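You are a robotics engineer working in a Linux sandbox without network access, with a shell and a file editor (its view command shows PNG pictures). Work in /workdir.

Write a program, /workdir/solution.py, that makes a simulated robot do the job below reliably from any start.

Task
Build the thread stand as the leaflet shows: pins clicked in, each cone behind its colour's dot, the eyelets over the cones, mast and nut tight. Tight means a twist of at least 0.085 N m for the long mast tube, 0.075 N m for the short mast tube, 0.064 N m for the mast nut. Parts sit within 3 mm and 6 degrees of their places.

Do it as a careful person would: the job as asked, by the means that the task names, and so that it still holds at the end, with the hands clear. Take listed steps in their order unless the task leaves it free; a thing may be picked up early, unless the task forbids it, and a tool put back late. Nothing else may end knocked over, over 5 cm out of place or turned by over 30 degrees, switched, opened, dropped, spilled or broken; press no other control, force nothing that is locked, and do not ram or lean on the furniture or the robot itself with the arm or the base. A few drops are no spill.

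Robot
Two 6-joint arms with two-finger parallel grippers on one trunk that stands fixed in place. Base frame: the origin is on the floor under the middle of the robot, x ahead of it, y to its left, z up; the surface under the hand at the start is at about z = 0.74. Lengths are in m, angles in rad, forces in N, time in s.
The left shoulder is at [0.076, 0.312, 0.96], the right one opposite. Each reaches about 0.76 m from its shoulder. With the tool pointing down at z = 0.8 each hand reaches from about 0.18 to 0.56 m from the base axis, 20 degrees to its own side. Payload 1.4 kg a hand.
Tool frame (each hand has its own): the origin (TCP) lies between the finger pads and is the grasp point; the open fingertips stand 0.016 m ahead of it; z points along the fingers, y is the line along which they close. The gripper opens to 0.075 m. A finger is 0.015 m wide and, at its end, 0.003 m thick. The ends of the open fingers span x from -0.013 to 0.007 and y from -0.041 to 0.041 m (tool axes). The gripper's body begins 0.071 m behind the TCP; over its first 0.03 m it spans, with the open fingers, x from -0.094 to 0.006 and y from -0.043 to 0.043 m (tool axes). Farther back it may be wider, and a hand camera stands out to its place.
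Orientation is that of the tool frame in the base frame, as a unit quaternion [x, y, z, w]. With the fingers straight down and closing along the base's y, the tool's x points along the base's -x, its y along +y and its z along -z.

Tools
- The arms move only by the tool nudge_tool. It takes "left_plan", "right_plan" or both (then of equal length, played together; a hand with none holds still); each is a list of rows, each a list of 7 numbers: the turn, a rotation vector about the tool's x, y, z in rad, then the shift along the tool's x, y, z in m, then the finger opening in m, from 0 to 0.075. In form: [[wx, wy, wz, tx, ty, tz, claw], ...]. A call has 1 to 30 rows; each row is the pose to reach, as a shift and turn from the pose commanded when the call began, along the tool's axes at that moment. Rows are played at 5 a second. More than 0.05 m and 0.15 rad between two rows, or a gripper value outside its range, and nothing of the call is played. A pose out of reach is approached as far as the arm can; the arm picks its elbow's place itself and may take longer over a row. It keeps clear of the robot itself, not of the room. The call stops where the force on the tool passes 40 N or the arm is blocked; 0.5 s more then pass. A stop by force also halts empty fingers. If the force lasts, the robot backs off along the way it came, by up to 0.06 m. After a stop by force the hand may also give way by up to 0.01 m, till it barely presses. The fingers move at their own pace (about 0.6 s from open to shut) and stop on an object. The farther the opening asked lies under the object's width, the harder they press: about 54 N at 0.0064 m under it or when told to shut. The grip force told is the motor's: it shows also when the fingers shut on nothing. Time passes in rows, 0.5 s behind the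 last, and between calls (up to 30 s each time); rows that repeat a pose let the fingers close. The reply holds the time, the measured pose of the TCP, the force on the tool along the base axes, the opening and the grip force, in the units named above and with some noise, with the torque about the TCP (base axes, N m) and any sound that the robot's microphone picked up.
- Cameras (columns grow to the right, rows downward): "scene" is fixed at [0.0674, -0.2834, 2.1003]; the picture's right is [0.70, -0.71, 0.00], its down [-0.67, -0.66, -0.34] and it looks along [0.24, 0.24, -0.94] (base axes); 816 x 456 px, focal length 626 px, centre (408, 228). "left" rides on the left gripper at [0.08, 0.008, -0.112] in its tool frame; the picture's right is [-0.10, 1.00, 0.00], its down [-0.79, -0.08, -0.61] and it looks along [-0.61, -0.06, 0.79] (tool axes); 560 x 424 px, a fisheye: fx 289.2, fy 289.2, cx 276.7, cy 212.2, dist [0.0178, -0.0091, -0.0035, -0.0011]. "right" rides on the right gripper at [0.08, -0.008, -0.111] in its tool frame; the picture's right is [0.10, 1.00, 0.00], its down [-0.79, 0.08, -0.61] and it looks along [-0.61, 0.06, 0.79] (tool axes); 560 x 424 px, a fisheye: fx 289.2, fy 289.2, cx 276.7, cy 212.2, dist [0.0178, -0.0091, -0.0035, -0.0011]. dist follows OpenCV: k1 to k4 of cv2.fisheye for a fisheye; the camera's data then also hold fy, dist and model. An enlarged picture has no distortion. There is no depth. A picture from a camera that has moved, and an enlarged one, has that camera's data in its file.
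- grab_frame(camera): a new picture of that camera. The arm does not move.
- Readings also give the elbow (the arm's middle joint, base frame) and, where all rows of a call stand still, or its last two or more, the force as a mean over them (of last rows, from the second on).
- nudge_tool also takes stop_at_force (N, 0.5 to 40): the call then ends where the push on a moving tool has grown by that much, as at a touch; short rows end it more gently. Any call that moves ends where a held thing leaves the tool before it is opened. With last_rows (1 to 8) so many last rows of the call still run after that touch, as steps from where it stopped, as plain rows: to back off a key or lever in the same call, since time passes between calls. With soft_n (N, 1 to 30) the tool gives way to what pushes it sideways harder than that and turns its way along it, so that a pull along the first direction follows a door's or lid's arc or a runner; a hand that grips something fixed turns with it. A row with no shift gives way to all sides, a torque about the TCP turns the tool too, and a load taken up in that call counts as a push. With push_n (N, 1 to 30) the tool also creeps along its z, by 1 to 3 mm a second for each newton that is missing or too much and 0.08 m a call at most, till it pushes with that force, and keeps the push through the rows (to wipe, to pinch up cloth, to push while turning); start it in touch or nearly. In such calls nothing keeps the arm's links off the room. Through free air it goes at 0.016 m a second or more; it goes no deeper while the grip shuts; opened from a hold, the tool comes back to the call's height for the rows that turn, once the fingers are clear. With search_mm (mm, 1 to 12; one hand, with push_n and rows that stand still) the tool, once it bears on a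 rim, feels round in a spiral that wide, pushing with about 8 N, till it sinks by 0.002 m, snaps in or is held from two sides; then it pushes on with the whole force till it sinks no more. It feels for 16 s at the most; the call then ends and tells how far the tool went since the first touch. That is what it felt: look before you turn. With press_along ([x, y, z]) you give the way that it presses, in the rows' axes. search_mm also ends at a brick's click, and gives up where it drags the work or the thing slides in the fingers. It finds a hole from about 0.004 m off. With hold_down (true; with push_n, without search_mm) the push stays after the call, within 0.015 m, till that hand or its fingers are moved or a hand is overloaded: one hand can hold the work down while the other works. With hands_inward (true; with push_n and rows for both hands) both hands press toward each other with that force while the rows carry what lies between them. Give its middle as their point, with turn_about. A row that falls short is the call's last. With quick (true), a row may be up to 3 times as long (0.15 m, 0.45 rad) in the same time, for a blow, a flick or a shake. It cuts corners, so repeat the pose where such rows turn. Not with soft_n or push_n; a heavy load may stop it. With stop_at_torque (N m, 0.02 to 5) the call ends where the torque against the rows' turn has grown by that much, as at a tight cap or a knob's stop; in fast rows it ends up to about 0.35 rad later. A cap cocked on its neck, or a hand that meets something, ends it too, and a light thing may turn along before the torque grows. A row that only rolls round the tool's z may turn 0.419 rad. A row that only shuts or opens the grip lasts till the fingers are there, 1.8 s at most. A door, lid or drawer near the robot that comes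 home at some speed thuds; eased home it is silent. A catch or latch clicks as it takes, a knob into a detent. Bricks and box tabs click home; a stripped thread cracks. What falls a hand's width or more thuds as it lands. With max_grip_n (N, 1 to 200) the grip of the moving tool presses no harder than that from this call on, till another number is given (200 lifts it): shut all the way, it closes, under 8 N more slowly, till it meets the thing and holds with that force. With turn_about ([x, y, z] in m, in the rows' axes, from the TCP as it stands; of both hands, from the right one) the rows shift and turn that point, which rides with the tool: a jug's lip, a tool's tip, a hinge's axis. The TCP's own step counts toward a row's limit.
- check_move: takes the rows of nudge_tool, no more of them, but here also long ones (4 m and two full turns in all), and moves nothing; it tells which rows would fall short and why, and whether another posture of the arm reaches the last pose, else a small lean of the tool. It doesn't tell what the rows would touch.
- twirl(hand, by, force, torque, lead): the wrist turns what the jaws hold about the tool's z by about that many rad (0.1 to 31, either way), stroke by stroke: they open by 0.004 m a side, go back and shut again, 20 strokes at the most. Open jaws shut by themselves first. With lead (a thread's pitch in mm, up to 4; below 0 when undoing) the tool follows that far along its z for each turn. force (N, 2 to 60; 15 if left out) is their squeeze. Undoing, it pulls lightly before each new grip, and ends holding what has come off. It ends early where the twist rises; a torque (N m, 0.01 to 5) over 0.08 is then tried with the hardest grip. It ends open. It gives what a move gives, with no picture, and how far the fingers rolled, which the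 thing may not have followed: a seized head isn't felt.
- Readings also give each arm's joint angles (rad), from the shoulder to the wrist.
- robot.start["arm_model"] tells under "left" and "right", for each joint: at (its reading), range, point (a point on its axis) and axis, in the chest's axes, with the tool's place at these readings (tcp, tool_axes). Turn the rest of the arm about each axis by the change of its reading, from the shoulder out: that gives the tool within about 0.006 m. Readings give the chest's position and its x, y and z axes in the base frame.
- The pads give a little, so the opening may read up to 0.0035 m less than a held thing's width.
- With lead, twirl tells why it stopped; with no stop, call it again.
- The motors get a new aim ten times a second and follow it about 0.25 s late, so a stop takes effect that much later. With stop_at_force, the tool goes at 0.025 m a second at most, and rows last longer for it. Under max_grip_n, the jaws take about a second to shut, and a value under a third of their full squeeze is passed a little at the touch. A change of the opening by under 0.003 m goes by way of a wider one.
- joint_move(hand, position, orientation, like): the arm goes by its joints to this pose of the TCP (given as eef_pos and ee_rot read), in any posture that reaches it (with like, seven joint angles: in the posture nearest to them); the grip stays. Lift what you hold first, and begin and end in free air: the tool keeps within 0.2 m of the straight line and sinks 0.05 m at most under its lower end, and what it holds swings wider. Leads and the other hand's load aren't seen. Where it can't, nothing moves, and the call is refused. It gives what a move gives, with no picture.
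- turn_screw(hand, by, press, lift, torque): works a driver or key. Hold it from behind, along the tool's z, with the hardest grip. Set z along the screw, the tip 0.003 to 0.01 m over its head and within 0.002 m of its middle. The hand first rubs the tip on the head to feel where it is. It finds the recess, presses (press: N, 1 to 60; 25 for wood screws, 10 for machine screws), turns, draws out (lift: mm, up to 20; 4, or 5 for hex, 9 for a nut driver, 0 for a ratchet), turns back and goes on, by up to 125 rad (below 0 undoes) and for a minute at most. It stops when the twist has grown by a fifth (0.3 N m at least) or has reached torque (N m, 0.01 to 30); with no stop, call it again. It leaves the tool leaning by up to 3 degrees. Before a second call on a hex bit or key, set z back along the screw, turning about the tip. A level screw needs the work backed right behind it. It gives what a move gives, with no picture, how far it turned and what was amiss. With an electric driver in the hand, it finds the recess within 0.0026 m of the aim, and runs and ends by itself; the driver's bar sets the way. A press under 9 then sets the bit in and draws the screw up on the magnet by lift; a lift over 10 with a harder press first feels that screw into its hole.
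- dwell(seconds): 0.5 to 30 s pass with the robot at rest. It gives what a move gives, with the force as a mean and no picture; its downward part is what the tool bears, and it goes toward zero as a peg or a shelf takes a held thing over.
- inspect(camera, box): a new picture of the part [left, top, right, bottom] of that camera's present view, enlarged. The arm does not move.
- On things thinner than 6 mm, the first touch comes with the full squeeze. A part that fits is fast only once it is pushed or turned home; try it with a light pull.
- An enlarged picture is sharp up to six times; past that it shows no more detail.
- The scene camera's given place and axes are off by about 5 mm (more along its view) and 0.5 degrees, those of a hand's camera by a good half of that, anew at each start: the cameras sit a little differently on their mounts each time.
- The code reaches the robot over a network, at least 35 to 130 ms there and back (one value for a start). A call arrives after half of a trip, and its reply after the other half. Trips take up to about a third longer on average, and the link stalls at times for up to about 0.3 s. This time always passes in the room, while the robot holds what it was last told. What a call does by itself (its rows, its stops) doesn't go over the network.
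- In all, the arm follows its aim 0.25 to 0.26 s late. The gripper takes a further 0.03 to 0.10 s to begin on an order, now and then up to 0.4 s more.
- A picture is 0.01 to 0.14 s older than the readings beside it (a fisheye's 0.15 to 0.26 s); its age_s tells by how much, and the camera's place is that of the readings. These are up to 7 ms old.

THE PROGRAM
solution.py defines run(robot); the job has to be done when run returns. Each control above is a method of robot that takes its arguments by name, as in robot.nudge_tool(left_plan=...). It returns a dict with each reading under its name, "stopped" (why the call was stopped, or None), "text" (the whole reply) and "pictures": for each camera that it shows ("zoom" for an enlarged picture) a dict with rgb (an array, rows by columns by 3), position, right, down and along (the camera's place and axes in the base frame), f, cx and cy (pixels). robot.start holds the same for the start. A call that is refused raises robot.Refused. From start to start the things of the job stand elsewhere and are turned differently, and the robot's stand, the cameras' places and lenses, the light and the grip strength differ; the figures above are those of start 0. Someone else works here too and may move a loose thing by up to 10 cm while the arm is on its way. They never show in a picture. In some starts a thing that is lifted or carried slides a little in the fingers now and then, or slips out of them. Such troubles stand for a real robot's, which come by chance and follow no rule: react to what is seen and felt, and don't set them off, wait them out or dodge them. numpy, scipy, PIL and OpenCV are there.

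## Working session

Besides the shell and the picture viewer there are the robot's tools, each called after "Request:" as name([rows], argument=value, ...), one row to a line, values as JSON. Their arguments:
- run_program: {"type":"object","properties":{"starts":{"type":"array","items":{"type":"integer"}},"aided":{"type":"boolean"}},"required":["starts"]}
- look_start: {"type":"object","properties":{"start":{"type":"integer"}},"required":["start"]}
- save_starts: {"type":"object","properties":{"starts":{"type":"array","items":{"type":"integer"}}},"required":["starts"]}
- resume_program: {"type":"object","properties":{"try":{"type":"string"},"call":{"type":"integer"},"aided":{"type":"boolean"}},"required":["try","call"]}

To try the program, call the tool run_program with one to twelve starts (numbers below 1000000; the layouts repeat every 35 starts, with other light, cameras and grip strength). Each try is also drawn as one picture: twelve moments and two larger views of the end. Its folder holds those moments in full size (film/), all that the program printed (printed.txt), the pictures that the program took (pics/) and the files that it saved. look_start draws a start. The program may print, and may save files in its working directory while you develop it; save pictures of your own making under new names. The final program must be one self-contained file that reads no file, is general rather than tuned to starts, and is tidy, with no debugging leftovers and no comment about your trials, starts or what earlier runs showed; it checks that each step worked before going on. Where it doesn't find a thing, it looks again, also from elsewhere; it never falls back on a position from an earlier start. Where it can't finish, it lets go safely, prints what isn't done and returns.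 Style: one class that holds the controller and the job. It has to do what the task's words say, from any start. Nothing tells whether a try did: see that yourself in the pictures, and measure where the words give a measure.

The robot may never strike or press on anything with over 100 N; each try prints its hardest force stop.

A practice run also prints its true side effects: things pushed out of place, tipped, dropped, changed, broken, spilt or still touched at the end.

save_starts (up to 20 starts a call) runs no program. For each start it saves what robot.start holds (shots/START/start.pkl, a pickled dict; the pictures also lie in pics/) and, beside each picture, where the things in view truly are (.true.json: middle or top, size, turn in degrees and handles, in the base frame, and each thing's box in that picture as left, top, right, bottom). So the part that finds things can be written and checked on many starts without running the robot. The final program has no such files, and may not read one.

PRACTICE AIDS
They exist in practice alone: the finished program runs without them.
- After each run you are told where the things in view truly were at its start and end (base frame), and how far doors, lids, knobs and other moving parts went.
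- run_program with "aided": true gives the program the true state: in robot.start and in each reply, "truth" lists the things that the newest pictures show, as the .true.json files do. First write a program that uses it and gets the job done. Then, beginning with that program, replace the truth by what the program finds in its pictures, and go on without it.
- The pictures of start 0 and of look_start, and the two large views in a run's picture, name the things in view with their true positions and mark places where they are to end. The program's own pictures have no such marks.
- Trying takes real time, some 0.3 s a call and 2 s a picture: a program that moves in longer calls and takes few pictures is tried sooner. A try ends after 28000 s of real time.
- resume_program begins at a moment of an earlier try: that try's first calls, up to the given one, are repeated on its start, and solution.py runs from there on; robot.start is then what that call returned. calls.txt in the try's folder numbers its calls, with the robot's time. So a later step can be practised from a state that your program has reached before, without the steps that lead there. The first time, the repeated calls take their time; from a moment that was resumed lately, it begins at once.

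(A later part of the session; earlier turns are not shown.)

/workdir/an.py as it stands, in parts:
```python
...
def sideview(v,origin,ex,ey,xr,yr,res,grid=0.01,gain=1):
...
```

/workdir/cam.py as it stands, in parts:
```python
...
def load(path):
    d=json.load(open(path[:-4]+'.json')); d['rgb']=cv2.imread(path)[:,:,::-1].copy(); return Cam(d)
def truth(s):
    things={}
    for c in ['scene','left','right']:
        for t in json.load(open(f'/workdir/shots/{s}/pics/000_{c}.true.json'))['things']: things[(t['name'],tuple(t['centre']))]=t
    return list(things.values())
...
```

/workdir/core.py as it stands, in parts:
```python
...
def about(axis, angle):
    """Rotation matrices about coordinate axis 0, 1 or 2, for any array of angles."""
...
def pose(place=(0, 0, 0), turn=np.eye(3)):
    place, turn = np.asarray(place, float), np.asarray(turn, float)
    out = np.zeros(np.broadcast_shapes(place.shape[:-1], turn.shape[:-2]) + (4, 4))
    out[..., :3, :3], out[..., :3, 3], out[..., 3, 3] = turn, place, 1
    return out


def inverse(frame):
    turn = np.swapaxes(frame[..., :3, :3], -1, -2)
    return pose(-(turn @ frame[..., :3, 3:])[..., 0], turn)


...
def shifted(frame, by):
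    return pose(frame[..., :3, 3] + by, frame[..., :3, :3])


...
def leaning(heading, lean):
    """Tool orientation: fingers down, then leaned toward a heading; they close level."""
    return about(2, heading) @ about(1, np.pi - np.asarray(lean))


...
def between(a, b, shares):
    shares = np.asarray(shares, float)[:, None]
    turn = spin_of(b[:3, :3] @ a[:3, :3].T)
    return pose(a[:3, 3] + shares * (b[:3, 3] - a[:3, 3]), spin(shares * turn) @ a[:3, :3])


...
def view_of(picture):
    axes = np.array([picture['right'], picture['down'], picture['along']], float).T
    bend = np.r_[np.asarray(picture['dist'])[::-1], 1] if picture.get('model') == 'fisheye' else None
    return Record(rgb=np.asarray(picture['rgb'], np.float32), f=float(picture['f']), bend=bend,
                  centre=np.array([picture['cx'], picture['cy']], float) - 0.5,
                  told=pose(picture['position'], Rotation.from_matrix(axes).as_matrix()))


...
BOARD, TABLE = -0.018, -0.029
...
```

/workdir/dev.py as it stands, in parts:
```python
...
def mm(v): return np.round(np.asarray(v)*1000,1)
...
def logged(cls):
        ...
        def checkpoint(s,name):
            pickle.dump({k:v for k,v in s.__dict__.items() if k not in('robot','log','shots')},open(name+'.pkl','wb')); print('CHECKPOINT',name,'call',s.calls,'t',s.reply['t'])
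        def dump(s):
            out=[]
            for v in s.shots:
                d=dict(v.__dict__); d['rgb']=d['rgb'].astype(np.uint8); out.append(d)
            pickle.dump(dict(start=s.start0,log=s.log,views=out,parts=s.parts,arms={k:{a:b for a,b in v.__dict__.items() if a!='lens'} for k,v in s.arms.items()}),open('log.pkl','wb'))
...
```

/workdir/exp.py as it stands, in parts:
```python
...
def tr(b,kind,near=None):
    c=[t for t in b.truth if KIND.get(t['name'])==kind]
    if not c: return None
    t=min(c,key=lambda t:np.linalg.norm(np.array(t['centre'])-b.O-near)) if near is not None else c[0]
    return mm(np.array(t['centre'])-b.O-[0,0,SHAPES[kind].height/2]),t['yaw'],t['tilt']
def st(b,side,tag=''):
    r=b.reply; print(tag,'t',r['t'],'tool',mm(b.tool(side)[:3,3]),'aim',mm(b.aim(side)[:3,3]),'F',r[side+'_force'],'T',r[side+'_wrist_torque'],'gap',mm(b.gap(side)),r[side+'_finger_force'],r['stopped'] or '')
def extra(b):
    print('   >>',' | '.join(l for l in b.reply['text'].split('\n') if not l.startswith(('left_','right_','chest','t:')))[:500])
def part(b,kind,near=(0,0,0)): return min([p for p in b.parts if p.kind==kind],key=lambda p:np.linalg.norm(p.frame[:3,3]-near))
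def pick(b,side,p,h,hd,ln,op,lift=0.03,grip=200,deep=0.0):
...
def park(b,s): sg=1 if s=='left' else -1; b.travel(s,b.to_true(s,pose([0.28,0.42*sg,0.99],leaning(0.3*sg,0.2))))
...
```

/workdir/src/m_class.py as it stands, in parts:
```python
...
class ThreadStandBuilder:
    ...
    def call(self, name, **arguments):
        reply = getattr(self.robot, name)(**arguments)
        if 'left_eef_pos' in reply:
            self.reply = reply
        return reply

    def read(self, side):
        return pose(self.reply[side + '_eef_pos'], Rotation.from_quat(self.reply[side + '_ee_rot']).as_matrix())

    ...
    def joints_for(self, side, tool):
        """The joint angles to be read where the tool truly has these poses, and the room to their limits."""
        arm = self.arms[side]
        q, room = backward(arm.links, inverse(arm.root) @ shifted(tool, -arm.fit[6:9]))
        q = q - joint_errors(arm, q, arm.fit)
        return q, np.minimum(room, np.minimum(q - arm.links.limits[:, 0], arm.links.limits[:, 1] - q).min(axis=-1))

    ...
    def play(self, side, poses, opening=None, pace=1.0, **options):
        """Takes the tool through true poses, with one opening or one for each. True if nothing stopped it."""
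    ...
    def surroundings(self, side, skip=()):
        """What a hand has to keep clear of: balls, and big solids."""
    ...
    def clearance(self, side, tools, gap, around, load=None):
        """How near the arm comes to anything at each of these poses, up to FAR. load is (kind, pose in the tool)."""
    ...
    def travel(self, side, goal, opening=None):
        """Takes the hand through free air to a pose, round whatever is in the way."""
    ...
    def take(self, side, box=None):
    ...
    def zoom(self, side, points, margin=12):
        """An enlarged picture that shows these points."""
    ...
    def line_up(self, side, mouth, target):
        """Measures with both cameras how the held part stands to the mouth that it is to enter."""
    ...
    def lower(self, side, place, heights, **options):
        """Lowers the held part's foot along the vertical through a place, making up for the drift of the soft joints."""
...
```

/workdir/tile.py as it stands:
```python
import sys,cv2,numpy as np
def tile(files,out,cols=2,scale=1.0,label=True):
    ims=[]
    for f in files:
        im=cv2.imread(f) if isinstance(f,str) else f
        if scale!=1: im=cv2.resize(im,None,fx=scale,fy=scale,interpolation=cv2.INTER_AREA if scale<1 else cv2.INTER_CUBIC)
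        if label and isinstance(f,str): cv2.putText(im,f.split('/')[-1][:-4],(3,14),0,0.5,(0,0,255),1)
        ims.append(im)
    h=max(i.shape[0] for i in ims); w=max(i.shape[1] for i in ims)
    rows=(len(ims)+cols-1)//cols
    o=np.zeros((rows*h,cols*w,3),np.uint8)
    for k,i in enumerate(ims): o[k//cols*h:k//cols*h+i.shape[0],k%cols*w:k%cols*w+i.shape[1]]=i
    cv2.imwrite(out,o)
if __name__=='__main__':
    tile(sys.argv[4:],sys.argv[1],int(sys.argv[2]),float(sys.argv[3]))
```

View /tmp/t1.png

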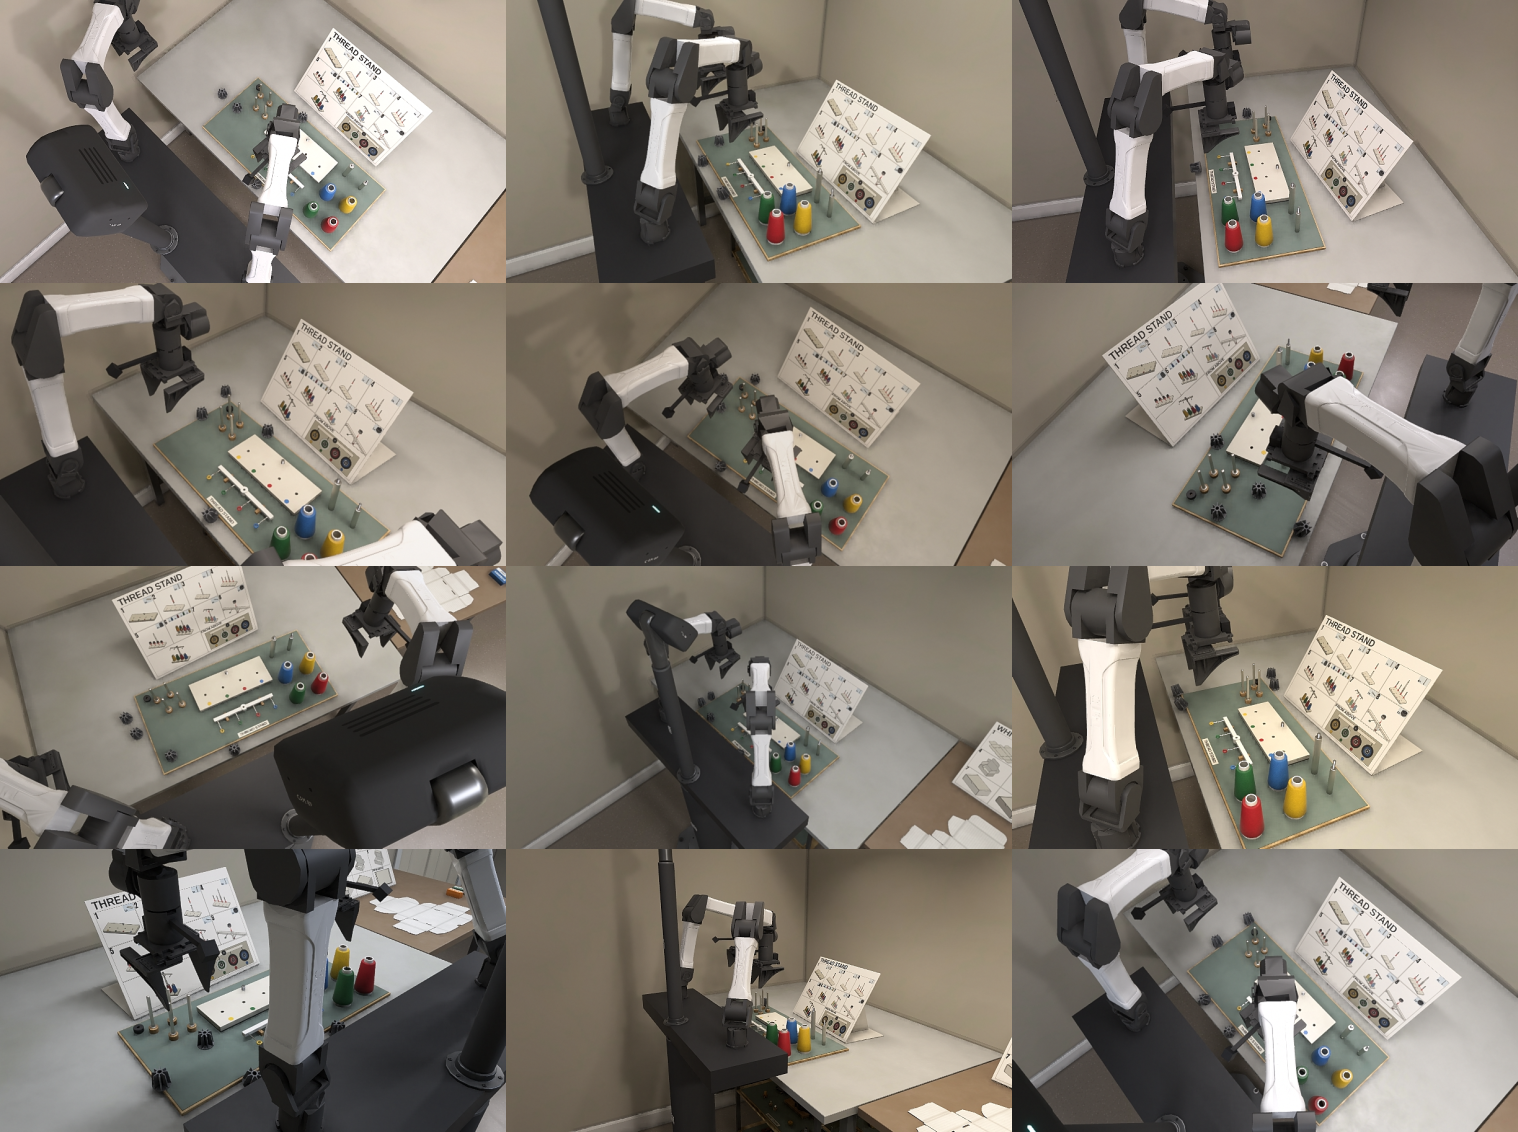

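```bash
cd /workdir && cat > solution.py <<'E'
import sys; sys.path.insert(0,'/workdir')
from exp import *
def run(robot):
    b=logged(ThreadStandBuilder)(robot,resume='016_start4/arm_on')
    f=open('out.txt','w'); sys.stdout=f
    try:
        for s in SIDES: b.arms[s].aim=b.read(s)
        park(b,'right')
        s='left'; n=part(b,'nut'); a=part(b,'arm'); q=part(b,'short tube')
        a.frame=pose(STUD+[0,0,0.195])
        around=b.surroundings(s,[n]); best=None
        for hd in range(-120,121,10):
            G=n.frame@pose([0,0,0.014],leaning(hd*DEG,45*DEG))@pose([0,0,-0.008])
            c=b.clearance(s,between(G@pose([0,0,-0.05]),G,[0,.5,1]),0.04,around).min(); r=b.joints_for(s,G)[1]
            print(hd,mm(c),round(float(r),2))
            if r>0.1 and (best is None or c>best[0]+0.0002): best=(c,hd)
        hd=best[1]
        pick(b,s,n,0.014,hd,45,0.04,lift=0.025,deep=0.008,grip=30)
        mouth=STUD+[0,0,0.219]
        T=pose(mouth+[0,0,0.008],about(2,(0-hd)*DEG))@inverse(n.grip); b.travel(s,shifted(T,[0,0,0.015])); b.play(s,[T,T])
        b.line_up(s,mouth,a); print('truth',tr(b,'nut'),tr(b,'arm'))
        b.checkpoint('over')
        b.lower(s,mouth,[0.005,0.002,-0.001,-0.003,-0.005,-0.007,-0.009]); b.take(s); print('truth',tr(b,'nut'),tr(b,'arm'))
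        b.zoom('right',[STUD+[0,0,0.19],STUD+[0,0,0.235]],10)
        b.checkpoint('nut_on')
        z=0.2235
        T=lambda h:pose([STUD[0],STUD[1],z],leaning(h*DEG,45*DEG))@pose([0,0,-0.008])
        park(b,'right')
        H=np.arange(-150,151,5); ok=b.joints_for(s,np.array([T(h) for h in H]))[1]>0.06; h0,h1=H[ok].max(),H[ok].min(); print('range',h0,h1)
        head=lambda:np.degrees(np.arctan2(*b.aim(s)[[0,1],1]*[-1,1]))
        b.play(s,[b.aim(s)]*2,0.0,max_grip_n=16)
        stops=0
        for k in range(16):
            h=head(); m=int(abs(h1-h)/8)+1
            ok=b.play(s,[T(x) for x in np.linspace(h,h1,m+1)[1:]],stop_at_torque=0.10); st(b,s,'turned %.0f'%(h-head()))
            if not ok: extra(b); stops+=1
            b.play(s,[b.aim(s)]*2,0.036)
            b.take(s); print('   truth',tr(b,'nut'),tr(b,'arm'))
            if stops>=3: break
            h=head(); m=int(abs(h0-h)/8)+1
            b.play(s,[T(x) for x in np.linspace(h,h0,m+1)[1:]]+[T(h0)]); b.play(s,[T(h0)],0.0,max_grip_n=16)
        b.checkpoint('tight')
        b.play(s,[b.aim(s)@pose([0,0,-0.06])]); b.arms[s].held=None
        r=b.call('check_move',left_plan=[[0,0,0,0,0,-0.02,0.04],[0,0,0,0,0.3,-0.02,0.04],[0,0,0,0,-0.6,-0.02,0.04]]); print(r.keys()); print(r['text'][:1500])
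    finally: b.dump(); f.close(); sys.stdout=sys.__stdout__
E
```

```text
(no output)
```

Request:
resume_program(try="016_start4", call=182, aided=true)

```text
start 4: the program ran to its end; ended at 543 s after 107 calls; force stops 0; side effects: none; picture: runs/017_start4/film.png
truly, at the start (base frame, m): cone holder middle [0.227, 0.22, 0.768], turned 98.0 degrees; cone holder middle [0.408, 0.268, 0.768], turned 13.0 degrees; cone holder middle [0.204, 0.017, 0.764], turned 175.0 degrees; cone holder middle [0.301, 0.289, 0.768], turned 20.0 degrees; overlock cone middle [0.35, -0.295, 0.801], turned -90.0 degrees; overlock cone middle [0.265, -0.21, 0.801], turned -90.0 degrees; overlock cone middle [0.265, -0.295, 0.801], turned -90.0 degrees; overlock cone middle [0.35, -0.21, 0.801], turned -90.0 degrees; thread guide arm middle [0.287, -0.03, 0.766], turned -90.0 degrees; spool pin middle [0.41, 0.15, 0.801], turned -90.0 degrees; spool pin middle [0.41, 0.198, 0.801], turned -90.0 degrees; spool pin middle [0.46, 0.174, 0.801], turned -90.0 degrees; spool pin middle [0.46, 0.222, 0.801], turned -90.0 degrees; long mast tube middle [0.45, -0.21, 0.814], turned -90.0 degrees; short mast tube middle [0.45, -0.28, 0.803], turned -90.0 degrees; mast nut middle [0.467, 0.262, 0.758], turned -172.0 degrees
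truly, at the end (base frame, m): cone holder middle [0.227, 0.22, 0.768], turned 98.0 degrees; cone holder middle [0.408, 0.268, 0.768], turned 13.0 degrees; cone holder middle [0.204, 0.017, 0.764], turned 175.0 degrees; overlock cone middle [0.35, -0.295, 0.801], turned -90.0 degrees; overlock cone middle [0.265, -0.21, 0.801], turned -90.0 degrees; overlock cone middle [0.265, -0.295, 0.801], turned -90.0 degrees; overlock cone middle [0.35, -0.21, 0.801], turned -90.0 degrees; thread guide arm middle [0.43, -0.031, 0.971], turned -92.0 degrees; spool pin middle [0.41, 0.15, 0.801], turned -90.0 degrees; spool pin middle [0.46, 0.174, 0.801], turned -90.0 degrees; spool pin middle [0.46, 0.222, 0.801], turned -90.0 degrees; long mast tube middle [0.451, -0.032, 0.833], turned -68.0 degrees; short mast tube middle [0.451, -0.032, 0.936], turned -93.0 degrees; mast nut middle [0.451, -0.032, 0.986], turned 118.0 degrees; thread stand base middle [0.413, -0.031, 0.767], turned -91.0 degrees; thread stand job board middle [0.365, -0.03, 0.752], turned -90.0 degrees
```

```bash
cd /workdir && cut -c1-230 runs/017_start4/out.txt | sed 's/array//g' | tail -n +20; cat runs/017_start4/printed.txt | tail -5 | cut -c1-600
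```

```text
70 -17.5 0.48
80 -17.1 0.24
90 -17.3 0.02
100 -17.1 -0.17
110 -17.3 -0.34
120 -16.8 -0.49
clear [25.4 20.3  3.4] 0.28758477264340154
at grasp t 336.0 tool [ 63.4 297.8   1.8] aim [ 62.7 299.3   2. ] F [-1.5, -0.3, 1.2] T [0.02, 0.02, 0.04] gap 40.0 0.0 
shut t 338.0 tool [ 63.1 296.8   2.3] aim [ 62.7 299.3   2. ] F [1.2, 0.4, 1.1] T [0.01, 0.01, 0.03] gap 23.0 30.3 
   >> left joints allow a turn about the tool's z of: [0.175, -4.014]
lifted t 339.5 tool [ 62.8 295.9  24.6] aim [ 62.7 299.3  27. ] F [0.6, 0.1, -2.6] T [0.02, -0.02, -0.04] gap 23.0 30.8 
   >> left joints allow a turn about the tool's z of: [0.175, -4.014]
model [ 61.6 291.1   4.3] truth (([ 56., 291.,   4.]), -171.0, 0)
   anchor left arm [ 0.7 -0.5  1.7] 0.4 68
   line_up 0 [0. 0. 0.] at [ 43.8  -2.5 229.2] axis [0.4 0.4] 0.0 0
truth (([ 38.,   0., 227.]), -82.0, 2) (([ 23.,   1., 195.]), -91.0, 0)
CHECKPOINT over call 196 t 352.2
   lower 5.0 [0.1 0.6 6.6] [1.7, -3.4, 1.1] 
   lower 2.0 [0.3 1.2 3.3] [3.1, -4.0, 1.5] 
   lower -1.0 [0.7 0.2 1.9] [2.0, -2.4, 3.7] 
   lower -3.0 [0.8 0.1 1.2] [0.9, -2.2, 3.2] 
   lower -5.0 [1.3 0.2 0.7] [-0.4, -0.8, 5.7] 
   lower -7.0 [ 1.3 -0.2  0.2] [-2.9, 1.9, 3.9] 
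   lower -9.0 [ 1.7 -0.2 -0. ] [-1.4, -0.3, 7.9] 
truth (([ 41.,   3., 219.]), -81.0, 3) (([ 24.,   1., 195.]), -91.0, 0)
CHECKPOINT nut_on call 205 t 359.2
range 20 -105
turned 105 t 364.9 tool [ 47.2   3.1 235.1] aim [ 46.5   5.5 229.1] F [-2.5, 2.0, 1.5] T [-0.01, 0.08, 0.04] gap 23.1 15.5 
   truth (([ 43.,   1., 215.]), 175.0, 0) (([ 23.,   1., 195.]), -91.0, 0)
turned 125 t 377.0 tool [ 47.6   6.  231.2] aim [ 46.5   5.5 229.1] F [-2.6, 2.2, -0.2] T [0.02, 0.15, 0.05] gap 22.9 15.5 
   truth (([ 43.,   1., 215.]), 52.0, 0) (([ 23.,   1., 195.]), -91.0, 0)
turned 125 t 388.3 tool [ 47.9   6.1 230.4] aim [ 46.5   5.5 229.1] F [-3.0, 1.4, -0.1] T [0.06, -0.02, 0.03] gap 23.2 14.8 
   truth (([ 43.,   1., 214.]), -73.0, 0) (([ 23.,   1., 195.]), -91.0, 0)
turned 125 t 399.6 tool [ 47.4   7.  228.9] aim [ 46.5   5.5 229.1] F [-4.0, 1.2, -0.3] T [0.06, 0.19, 0.05] gap 23.7 15.1 
   truth (([ 43.,   1., 214.]), 164.0, 0) (([ 23.,   0., 195.]), -91.0, 0)
turned 125 t 411.8 tool [ 47.3   5.6 231.1] aim [ 46.5   5.5 229.1] F [-2.7, 1.3, -0.8] T [0.01, 0.2, 0.02] gap 23.0 14.8 
   truth (([ 43.,   1., 214.]), 40.0, 0) (([ 23.,   1., 195.]), -91.0, 0)
turned 125 t 423.7 tool [ 47.8   6.6 230.2] aim [ 46.5   5.5 229.1] F [5.5, -1.1, 3.7] T [0.13, 0.15, 0.02] gap 22.9 14.4 
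   truth (([ 43.,   1., 213.]), -84.0, 0) (([ 23.,   1., 195.]), -91.0, 0)
turned 125 t 434.3 tool [ 47.6   6.2 230.9] aim [ 46.5   5.5 229.1] F [-4.5, 1.0, -1.0] T [-0.02, 0.17, 0.05] gap 22.8 14.6 
   truth (([ 43.,   0., 213.]), 153.0, 0) (([ 23.,   0., 195.]), -91.0, 0)
turned 125 t 444.9 tool [ 47.4   6.1 231.1] aim [ 46.5   5.5 229.1] F [-2.6, 1.0, -0.8] T [0.05, 0.14, 0.08] gap 23.1 15.3 
   truth (([ 43.,   0., 213.]), 28.0, 0) (([ 23.,   0., 195.]), -91.0, 0)
turned 125 t 455.2 tool [ 47.6   7.3 229.9] aim [ 46.5   5.5 229.1] F [-0.8, 0.8, -0.1] T [0.12, 0.14, 0.07] gap 22.9 14.8 
   truth (([ 43.,   0., 212.]), -95.0, 0) (([ 23.,   0., 195.]), -91.0, 0)
turned 125 t 465.6 tool [ 47.8   6.2 231.9] aim [ 46.5   5.5 229.1] F [-1.7, 3.0, 0.2] T [0.09, 0.1, 0.03] gap 22.7 15.3 
   truth (([ 43.,   0., 212.]), 141.0, 0) (([ 23.,   0., 195.]), -91.0, 0)
turned 125 t 477.5 tool [ 47.6   5.3 231.9] aim [ 46.5   5.5 229.1] F [-3.2, 2.7, -0.1] T [0.08, 0.03, 0.02] gap 22.9 14.5 
   truth (([ 43.,   0., 212.]), 17.0, 0) (([ 23.,   0., 195.]), -90.0, 0)
turned 125 t 488.7 tool [ 47.8   5.9 230.9] aim [ 46.5   5.5 229.1] F [-3.9, 1.7, -2.0] T [0.05, 0.02, 0.05] gap 23.2 15.5 
   truth (([ 43.,   0., 211.]), -108.0, 0) (([ 23.,   0., 195.]), -90.0, 0)
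turned 125 t 499.8 tool [ 48.    6.3 230.2] aim [ 46.5   5.5 229.1] F [-4.5, 1.5, 0.3] T [0.04, 0.04, 0.02] gap 22.9 14.7 
   truth (([ 43.,   0., 211.]), 129.0, 0) (([ 23.,   0., 195.]), -90.0, 0)
turned 125 t 511.9 tool [ 47.7   6.3 231.4] aim [ 46.5   5.5 229.1] F [-4.2, 2.0, -0.1] T [0.0, 0.04, 0.02] gap 22.7 15.5 
   truth (([ 43.,   0., 211.]), 4.0, 0) (([ 23.,   0., 195.]), -90.0, 0)
turned 125 t 523.5 tool [ 47.7   6.  230.7] aim [ 46.5   5.5 229.1] F [-3.3, 2.0, -0.6] T [0.01, 0.06, 0.03] gap 22.8 14.7 
   truth (([ 43.,   0., 210.]), -119.0, 0) (([ 23.,   0., 195.]), -90.0, 0)
turned 125 t 534.3 tool [ 47.6   4.6 232.6] aim [ 46.5   5.5 229.1] F [-2.3, 1.5, 0.0] T [0.04, 0.07, 0.04] gap 22.9 15.0 
   truth (([ 43.,   0., 210.]), 115.0, 0) (([ 23.,   0., 195.]), -90.0, 0)
CHECKPOINT tight call 287 t 541.2
dict_keys(['stopped', 'text', 'left hand would fall short', 'truth', 'pictures'])
left hand would fall short: row 1, 3 (row 1: joint 4 at its end (1 is at the shoulder); short by 0.017 m and 0.0 rad; no clear posture reaches the last pose from here)
```

```bash
cd /workdir
cat > solution.py <<'E'
import sys; sys.path.insert(0,'/workdir')
from exp import *
def run(robot):
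    b=logged(ThreadStandBuilder)(robot,resume='017_start4/tight')
    f=open('out.txt','w'); sys.stdout=f
    try:
        for s in SIDES: b.arms[s].aim=b.read(s)
        s='left'; z=0.2235; h0,h1=20,-105
        T=lambda h:pose([STUD[0],STUD[1],z],leaning(h*DEG,45*DEG))@pose([0,0,-0.008])
        head=lambda:np.degrees(np.arctan2(*b.aim(s)[[0,1],1]*[-1,1]))
        def eye(): 
            b.take(s); print('   truth',tr(b,'nut'),tr(b,'arm'),tr(b,'short tube'),tr(b,'long tube'),[(t['centre'],t['yaw']) for t in b.truth if 'base' in t['name']])
        b.play(s,[T(h0)]*2,0.0,max_grip_n=16)
        stops=0
        for k in range(8):
            h=head(); m=int(abs(h1-h)/8)+1
            ok=b.play(s,[T(x) for x in np.linspace(h,h1,m+1)[1:]],stop_at_torque=0.08); st(b,s,'turned %.0f'%(h-head()))
            if not ok: extra(b); stops+=1
            b.play(s,[b.aim(s)]*2,0.036); eye()
            h=head(); m=int(abs(h0-h)/8)+1
            b.play(s,[T(x) for x in np.linspace(h,h0,m+1)[1:]]+[T(h0)])
            if stops>=2: break
            b.play(s,[T(h0)],0.0,max_grip_n=16)
        b.checkpoint('seated')
        for g in (12,16,22,30,40,200):
            b.play(s,[T(h0)]*2,0.0,max_grip_n=g); st(b,s,'grip %d'%g)
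            for x in (-10,-20,-30,-40): b.play(s,[T(h0+x+5),T(h0+x)]); print('    Tz',b.reply[s+'_wrist_torque'],b.reply.get('heard'),round(head()))
            b.play(s,[b.aim(s)]*2,0.036); eye(); b.play(s,[T(h0-20),T(h0),T(h0)])
        b.play(s,[b.aim(s)@pose([0,0,-0.06])]); b.arms[s].held=None
        b.zoom(s,[[-0.05,0.14,0],[0.06,0.14,0],[0,0.16,-0.02]],20); b.take(s)
    finally: b.dump(); f.close(); sys.stdout=sys.__stdout__
E
```

```text
(no output)
```

Request:
resume_program(try="017_start4", call=287, aided=true)

```text
start 4: the program ran to its end; ended at 628 s after 71 calls; force stops 0; side effects: none; picture: runs/018_start4/film.png
truly, at the start (base frame, m): cone holder middle [0.227, 0.22, 0.768], turned 98.0 degrees; cone holder middle [0.408, 0.268, 0.768], turned 13.0 degrees; cone holder middle [0.204, 0.017, 0.764], turned 175.0 degrees; cone holder middle [0.301, 0.289, 0.768], turned 20.0 degrees; overlock cone middle [0.35, -0.295, 0.801], turned -90.0 degrees; overlock cone middle [0.265, -0.21, 0.801], turned -90.0 degrees; overlock cone middle [0.265, -0.295, 0.801], turned -90.0 degrees; overlock cone middle [0.35, -0.21, 0.801], turned -90.0 degrees; thread guide arm middle [0.287, -0.03, 0.766], turned -90.0 degrees; spool pin middle [0.41, 0.15, 0.801], turned -90.0 degrees; spool pin middle [0.41, 0.198, 0.801], turned -90.0 degrees; spool pin middle [0.46, 0.174, 0.801], turned -90.0 degrees; spool pin middle [0.46, 0.222, 0.801], turned -90.0 degrees; long mast tube middle [0.45, -0.21, 0.814], turned -90.0 degrees; short mast tube middle [0.45, -0.28, 0.803], turned -90.0 degrees; mast nut middle [0.467, 0.262, 0.758], turned -172.0 degrees
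truly, at the end (base frame, m): cone holder middle [0.227, 0.22, 0.768], turned 98.0 degrees; cone holder middle [0.408, 0.268, 0.768], turned 13.0 degrees; cone holder middle [0.203, 0.017, 0.764], turned 175.0 degrees; cone holder middle [0.301, 0.289, 0.768], turned 20.0 degrees; overlock cone middle [0.35, -0.295, 0.801], turned -90.0 degrees; overlock cone middle [0.265, -0.21, 0.801], turned -90.0 degrees; overlock cone middle [0.265, -0.295, 0.801], turned -90.0 degrees; overlock cone middle [0.35, -0.21, 0.801], turned -90.0 degrees; thread guide arm middle [0.428, -0.029, 0.971], turned -92.0 degrees; spool pin middle [0.41, 0.15, 0.801], turned -90.0 degrees; spool pin middle [0.41, 0.198, 0.801], turned -90.0 degrees; spool pin middle [0.46, 0.174, 0.801], turned -90.0 degrees; spool pin middle [0.46, 0.222, 0.801], turned -90.0 degrees; long mast tube middle [0.448, -0.029, 0.833], turned -68.0 degrees; short mast tube middle [0.448, -0.029, 0.936], turned -93.0 degrees; mast nut middle [0.448, -0.029, 0.985], turned 106.0 degrees
```

```bash
cd /workdir && cut -c1-250 runs/018_start4/out.txt | sed 's/array//g'; ls runs/018_start4/pics | tail -3
```

```text
turned 125 t 545.9 tool [ 48.1   6.8 230.2] aim [ 46.5   5.5 229.1] F [-3.8, 1.4, -0.4] T [-0.01, 0.0, 0.05] gap 23.0 14.7 
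   truth (([ 43.,   0., 210.]), -8.0, 0) (([ 23.,   0., 195.]), -90.0, 0) (([ 43.,   0., 115.]), -92.0, 0) (([43. ,  0. ,  0.5]), -67.0, 0) []
turned 125 t 557.8 tool [ 48.9   7.2 228.9] aim [ 46.5   5.5 229.1] F [-3.8, 0.2, -0.2] T [-0.02, 0.04, 0.03] gap 22.9 15.0 
   truth (([ 43.,   0., 209.]), -133.0, 0) (([ 23.,   0., 195.]), -90.0, 0) (([ 43.,   0., 115.]), -92.0, 0) (([43. ,  0. ,  0.5]), -67.0, 0) []
turned 56 t 567.7 tool [ 41.2   1.9 228.7] aim [ 41.2   1.9 228.7] F [0.0, 0.2, -0.3] T [-0.01, 0.0, -0.03] gap 23.2 14.5 stopped in row 8 (left hand): the torque grew by the amount asked; the commanded pose is now the measured one
   >> left joints allow a turn about the tool's z of: [2.094, -1.92] | stopped in row 8 (left hand): the torque grew by the amount asked; the commanded pose is now the measured one
   truth (([ 43.,   0., 209.]), 173.0, 0) (([ 23.,   0., 195.]), -90.0, 0) (([ 43.,   0., 115.]), -92.0, 0) (([43. ,  0. ,  0.5]), -67.0, 0) []
turned 2 t 573.5 tool [ 41.3  -3.6 229.3] aim [ 41.3  -3.6 229.3] F [-2.2, 4.0, -0.1] T [0.05, -0.05, -0.06] gap 22.6 14.1 stopped in row 2 (left hand): the torque grew by the amount asked; the commanded pose is now the measured one
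   >> left joints allow a turn about the tool's z of: [3.142, -0.873] | stopped in row 2 (left hand): the torque grew by the amount asked; the commanded pose is now the measured one
   truth (([ 43.,   0., 209.]), 170.0, 0) (([ 23.,   0., 195.]), -90.0, 0) (([ 43.,   0., 115.]), -92.0, 0) (([43. ,  0. ,  0.5]), -67.0, 0) []
CHECKPOINT seated call 307 t 575.6
grip 12 t 577.4 tool [ 42.4  -3.2 230.8] aim [ 39.7  -1.9 229.1] F [1.6, -1.9, 2.5] T [-0.05, 0.04, 0.01] gap 23.2 10.8 
    Tz [0.03, 0.05, 0.15] None 10
    Tz [0.01, 0.06, 0.12] None 0
    Tz [-0.01, -0.01, 0.13] None -10
    Tz [-0.06, 0.01, 0.12] None -20
   truth (([ 43.,   0., 209.]), 158.0, 0) (([ 23.,   1., 195.]), -92.0, 0) (([ 43.,   0., 115.]), -94.0, 0) (([43. ,  0. ,  0.5]), -68.0, 0) []
grip 16 t 586.2 tool [ 42.7  -2.6 229.3] aim [ 39.7  -1.9 229.1] F [-1.2, 2.0, -0.1] T [0.05, -0.01, -0.02] gap 23.3 14.1 
    Tz [0.05, 0.01, 0.14] None 10
    Tz [-0.07, 0.02, 0.11] None 0
    Tz [-0.03, 0.06, 0.07] None -10
    Tz [-0.06, 0.02, 0.18] None -20
   truth (([ 43.,   1., 209.]), 153.0, 0) (([ 23.,   1., 195.]), -92.0, 0) (([ 43.,   1., 115.]), -94.0, 0) (([43. ,  1. ,  0.5]), -68.0, 0) []
grip 22 t 594.6 tool [ 41.1  -3.9 229.8] aim [ 39.7  -1.9 229.1] F [-1.3, 2.1, -0.4] T [0.02, -0.04, -0.07] gap 23.0 18.9 
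    Tz [0.02, -0.02, 0.15] None 10
    Tz [-0.02, 0.01, 0.19] None 0
    Tz [-0.01, 0.0, 0.18] None -10
    Tz [-0.06, 0.02, 0.11] None -20
   truth (([ 43.,   1., 209.]), 148.0, 0) (([ 23.,   1., 195.]), -92.0, 0) (([ 43.,   1., 115.]), -94.0, 0) (([43. ,  1. ,  0.5]), -68.0, 0) []
grip 30 t 603.1 tool [ 41.6  -3.8 229.3] aim [ 39.7  -1.9 229.1] F [-1.2, 3.2, -0.3] T [0.0, -0.02, -0.02] gap 22.9 31.1 
    Tz [0.15, 0.15, 0.37] None 10
    Tz [-0.11, 0.09, 0.27] None 0
    Tz [0.02, -0.02, 0.23] None -10
    Tz [-0.09, 0.07, 0.3] None -20
   truth (([ 43.,   1., 209.]), 134.0, 0) (([ 23.,   1., 195.]), -92.0, 0) (([ 43.,   1., 115.]), -94.0, 0) (([43. ,  1. ,  0.5]), -68.0, 0) []
grip 40 t 611.4 tool [ 41.3  -3.4 229.6] aim [ 39.7  -1.9 229.1] F [-1.9, 3.4, 0.5] T [-0.08, -0.09, -0.06] gap 22.4 35.3 
    Tz [0.03, 0.05, 0.24] None 10
    Tz [0.1, 0.16, 0.43] None 0
    Tz [-0.06, 0.01, 0.35] None -10
    Tz [0.04, 0.01, 0.27] None -20
   truth (([ 43.,   1., 209.]), 128.0, 0) (([ 23.,   1., 195.]), -92.0, 0) (([ 43.,   1., 115.]), -94.0, 0) (([43. ,  1. ,  0.5]), -68.0, 0) []
grip 200 t 619.5 tool [ 42.   -3.2 231.5] aim [ 39.7  -1.9 229.1] F [-0.4, 3.1, 0.2] T [0.03, 0.02, -0.03] gap 22.5 52.0 
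    Tz [0.2, 0.14, 0.54] None 10
    Tz [0.13, 0.12, 0.6] None 0
    Tz [0.02, -0.12, 0.64] None -10
    Tz [0.02, 0.05, 0.51] None -20
   truth (([ 43.,   1., 209.]), 106.0, 0) (([ 23.,   1., 195.]), -92.0, 0) (([ 43.,   1., 115.]), -93.0, 0) (([43. ,  1. ,  0.5]), -68.0, 0) []
406_zoom.png
407_left.json
407_left.png
```

```bash
cd /workdir && python3 tile.py /tmp/t1.png 2 1.2 runs/018_start4/pics/406_zoom.png runs/018_start4/pics/407_left.png; ls runs/018_start4/film
```

```text
00_322s.png
01_339s.png
02_358s.png
03_399s.png
04_422s.png
05_444s.png
06_470s.png
07_500s.png
08_527s.png
09_587s.png
10_618s.png
11_628s.png
```

View /tmp/t1.png

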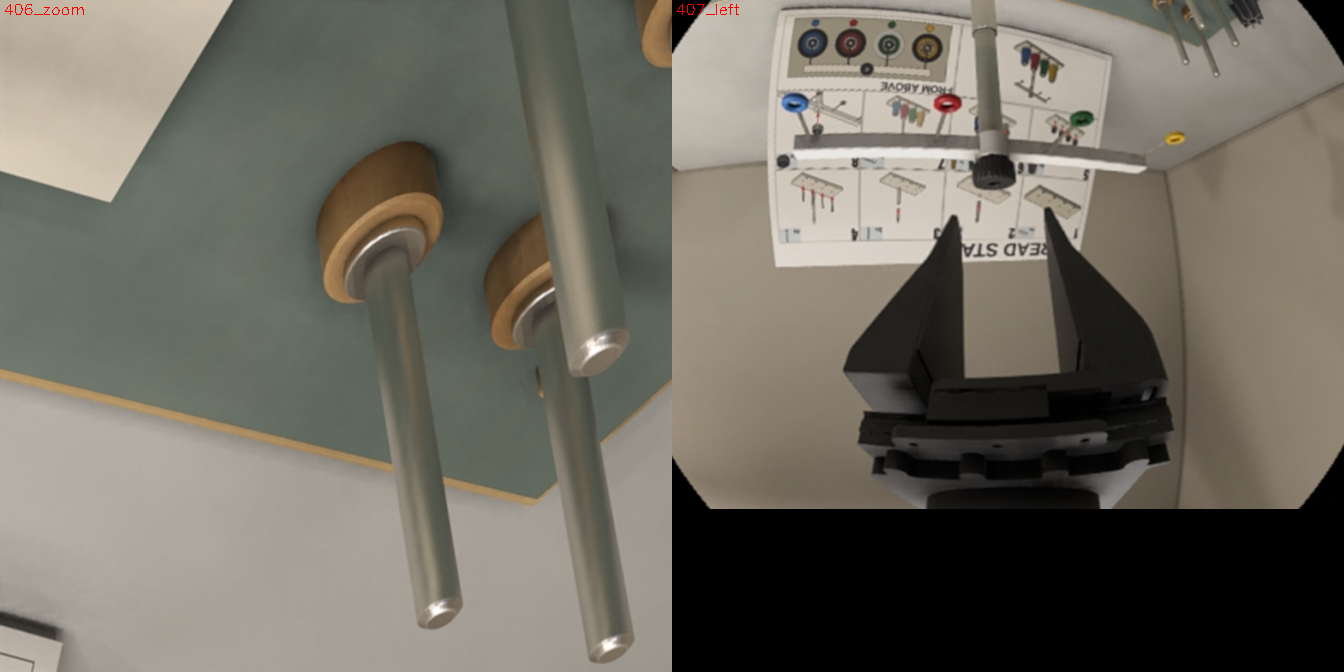

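```bash
cd /workdir
cat cam.py | head -40; cat > /tmp/q.py <<'E'
import sys; sys.path.insert(0,'/workdir')
from an import *
import cam
ims=[]
for s in (0,9,15,18):
    st=pickle.load(open(f'shots/{s}/start.pkl','rb')); v=view_of(st['pictures']['scene'])
    T=cam.truth(s); lt=[t for t in T if t['name']=='long mast tube'][0]; O=np.array([lt['centre'][0]-0.045,lt['centre'][1]+0.18,0.769])
    v.pose=shifted(v.told,-O); print(s,O)
    ims.append(sideview(v,[0,0,TABLE],[0,-1,0],[1,0,0],(-0.8,0.6),(-0.45,0.65),0.002,0.1))
tile(ims,'/tmp/t1.png',2,1)
E
python3 /tmp/q.py
```

```text
import numpy as np, cv2, json, pickle
from scipy.spatial.transform import Rotation as Rot
class Cam:
    def __init__(s,d):
        s.rgb=d.get('rgb'); s.p=np.array(d['position'],float)
        s.R=Rot.from_matrix(np.array([d['right'],d['down'],d['along']],float).T).as_matrix()
        s.f=d['f']; s.c=np.array([d['cx'],d['cy']]); s.k=np.array(d['dist']) if d.get('model')=='fisheye' else None
    def pc(s,X):
        if s.k is None: return X[...,:2]/X[...,2:]*s.f+s.c
        r=np.hypot(X[...,0],X[...,1])+1e-12; t=np.arctan2(r,X[...,2]); t2=t*t
        d=t*(1+t2*(s.k[0]+t2*(s.k[1]+t2*(s.k[2]+t2*s.k[3]))))
        return X[...,:2]*(d/r*s.f)[...,None]+s.c
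    def proj(s,X): return s.pc((np.asarray(X)-s.p)@s.R)
    def rc(s,uv):
        m=(np.asarray(uv,float)-s.c)/s.f
        if s.k is None: v=np.concatenate([m,np.ones(m.shape[:-1]+(1,))],-1); return v/np.linalg.norm(v,axis=-1,keepdims=True)
        d=np.linalg.norm(m,axis=-1)+1e-12; t=d.copy()
        for _ in range(8):
            t2=t*t; t=d/(1+t2*(s.k[0]+t2*(s.k[1]+t2*(s.k[2]+t2*s.k[3]))))
        return np.concatenate([m*(np.sin(t)/d)[...,None],np.cos(t)[...,None]],-1)
    def ray(s,uv): return s.rc(uv)@s.R.T
    def onz(s,uv,z):
        r=s.ray(uv); return s.p+r*((z-s.p[2])/r[...,2:])
    def ortho(s,x0,x1,y0,y1,z,res):
        X,Y=np.meshgrid(x1-res*np.arange(round((x1-x0)/res)),y1-res*np.arange(round((y1-y0)/res)),indexing="ij")
        uv=s.proj(np.stack([X,Y,np.full_like(X,z)],-1)).astype(np.float32)
        return cv2.remap(s.rgb,uv[...,0],uv[...,1],cv2.INTER_CUBIC)
def load(path):
    d=json.load(open(path[:-4]+'.json')); d['rgb']=cv2.imread(path)[:,:,::-1].copy(); return Cam(d)
def truth(s):
    things={}
    for c in ['scene','left','right']:
        for t in json.load(open(f'/workdir/shots/{s}/pics/000_{c}.true.json'))['things']: things[(t['name'],tuple(t['centre']))]=t
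    return list(things.values())
def origin(s):
    for t in truth(s):
        if t['name']=='long mast tube': return np.array([t['centre'][0]-0.05,t['centre'][1]+0.18,0])
0 [ 0.505 -0.08   0.769]
9 [0.505 0.07  0.769]
15 [ 0.505 -0.08   0.769]
18 [ 0.455 -0.03   0.769]
```

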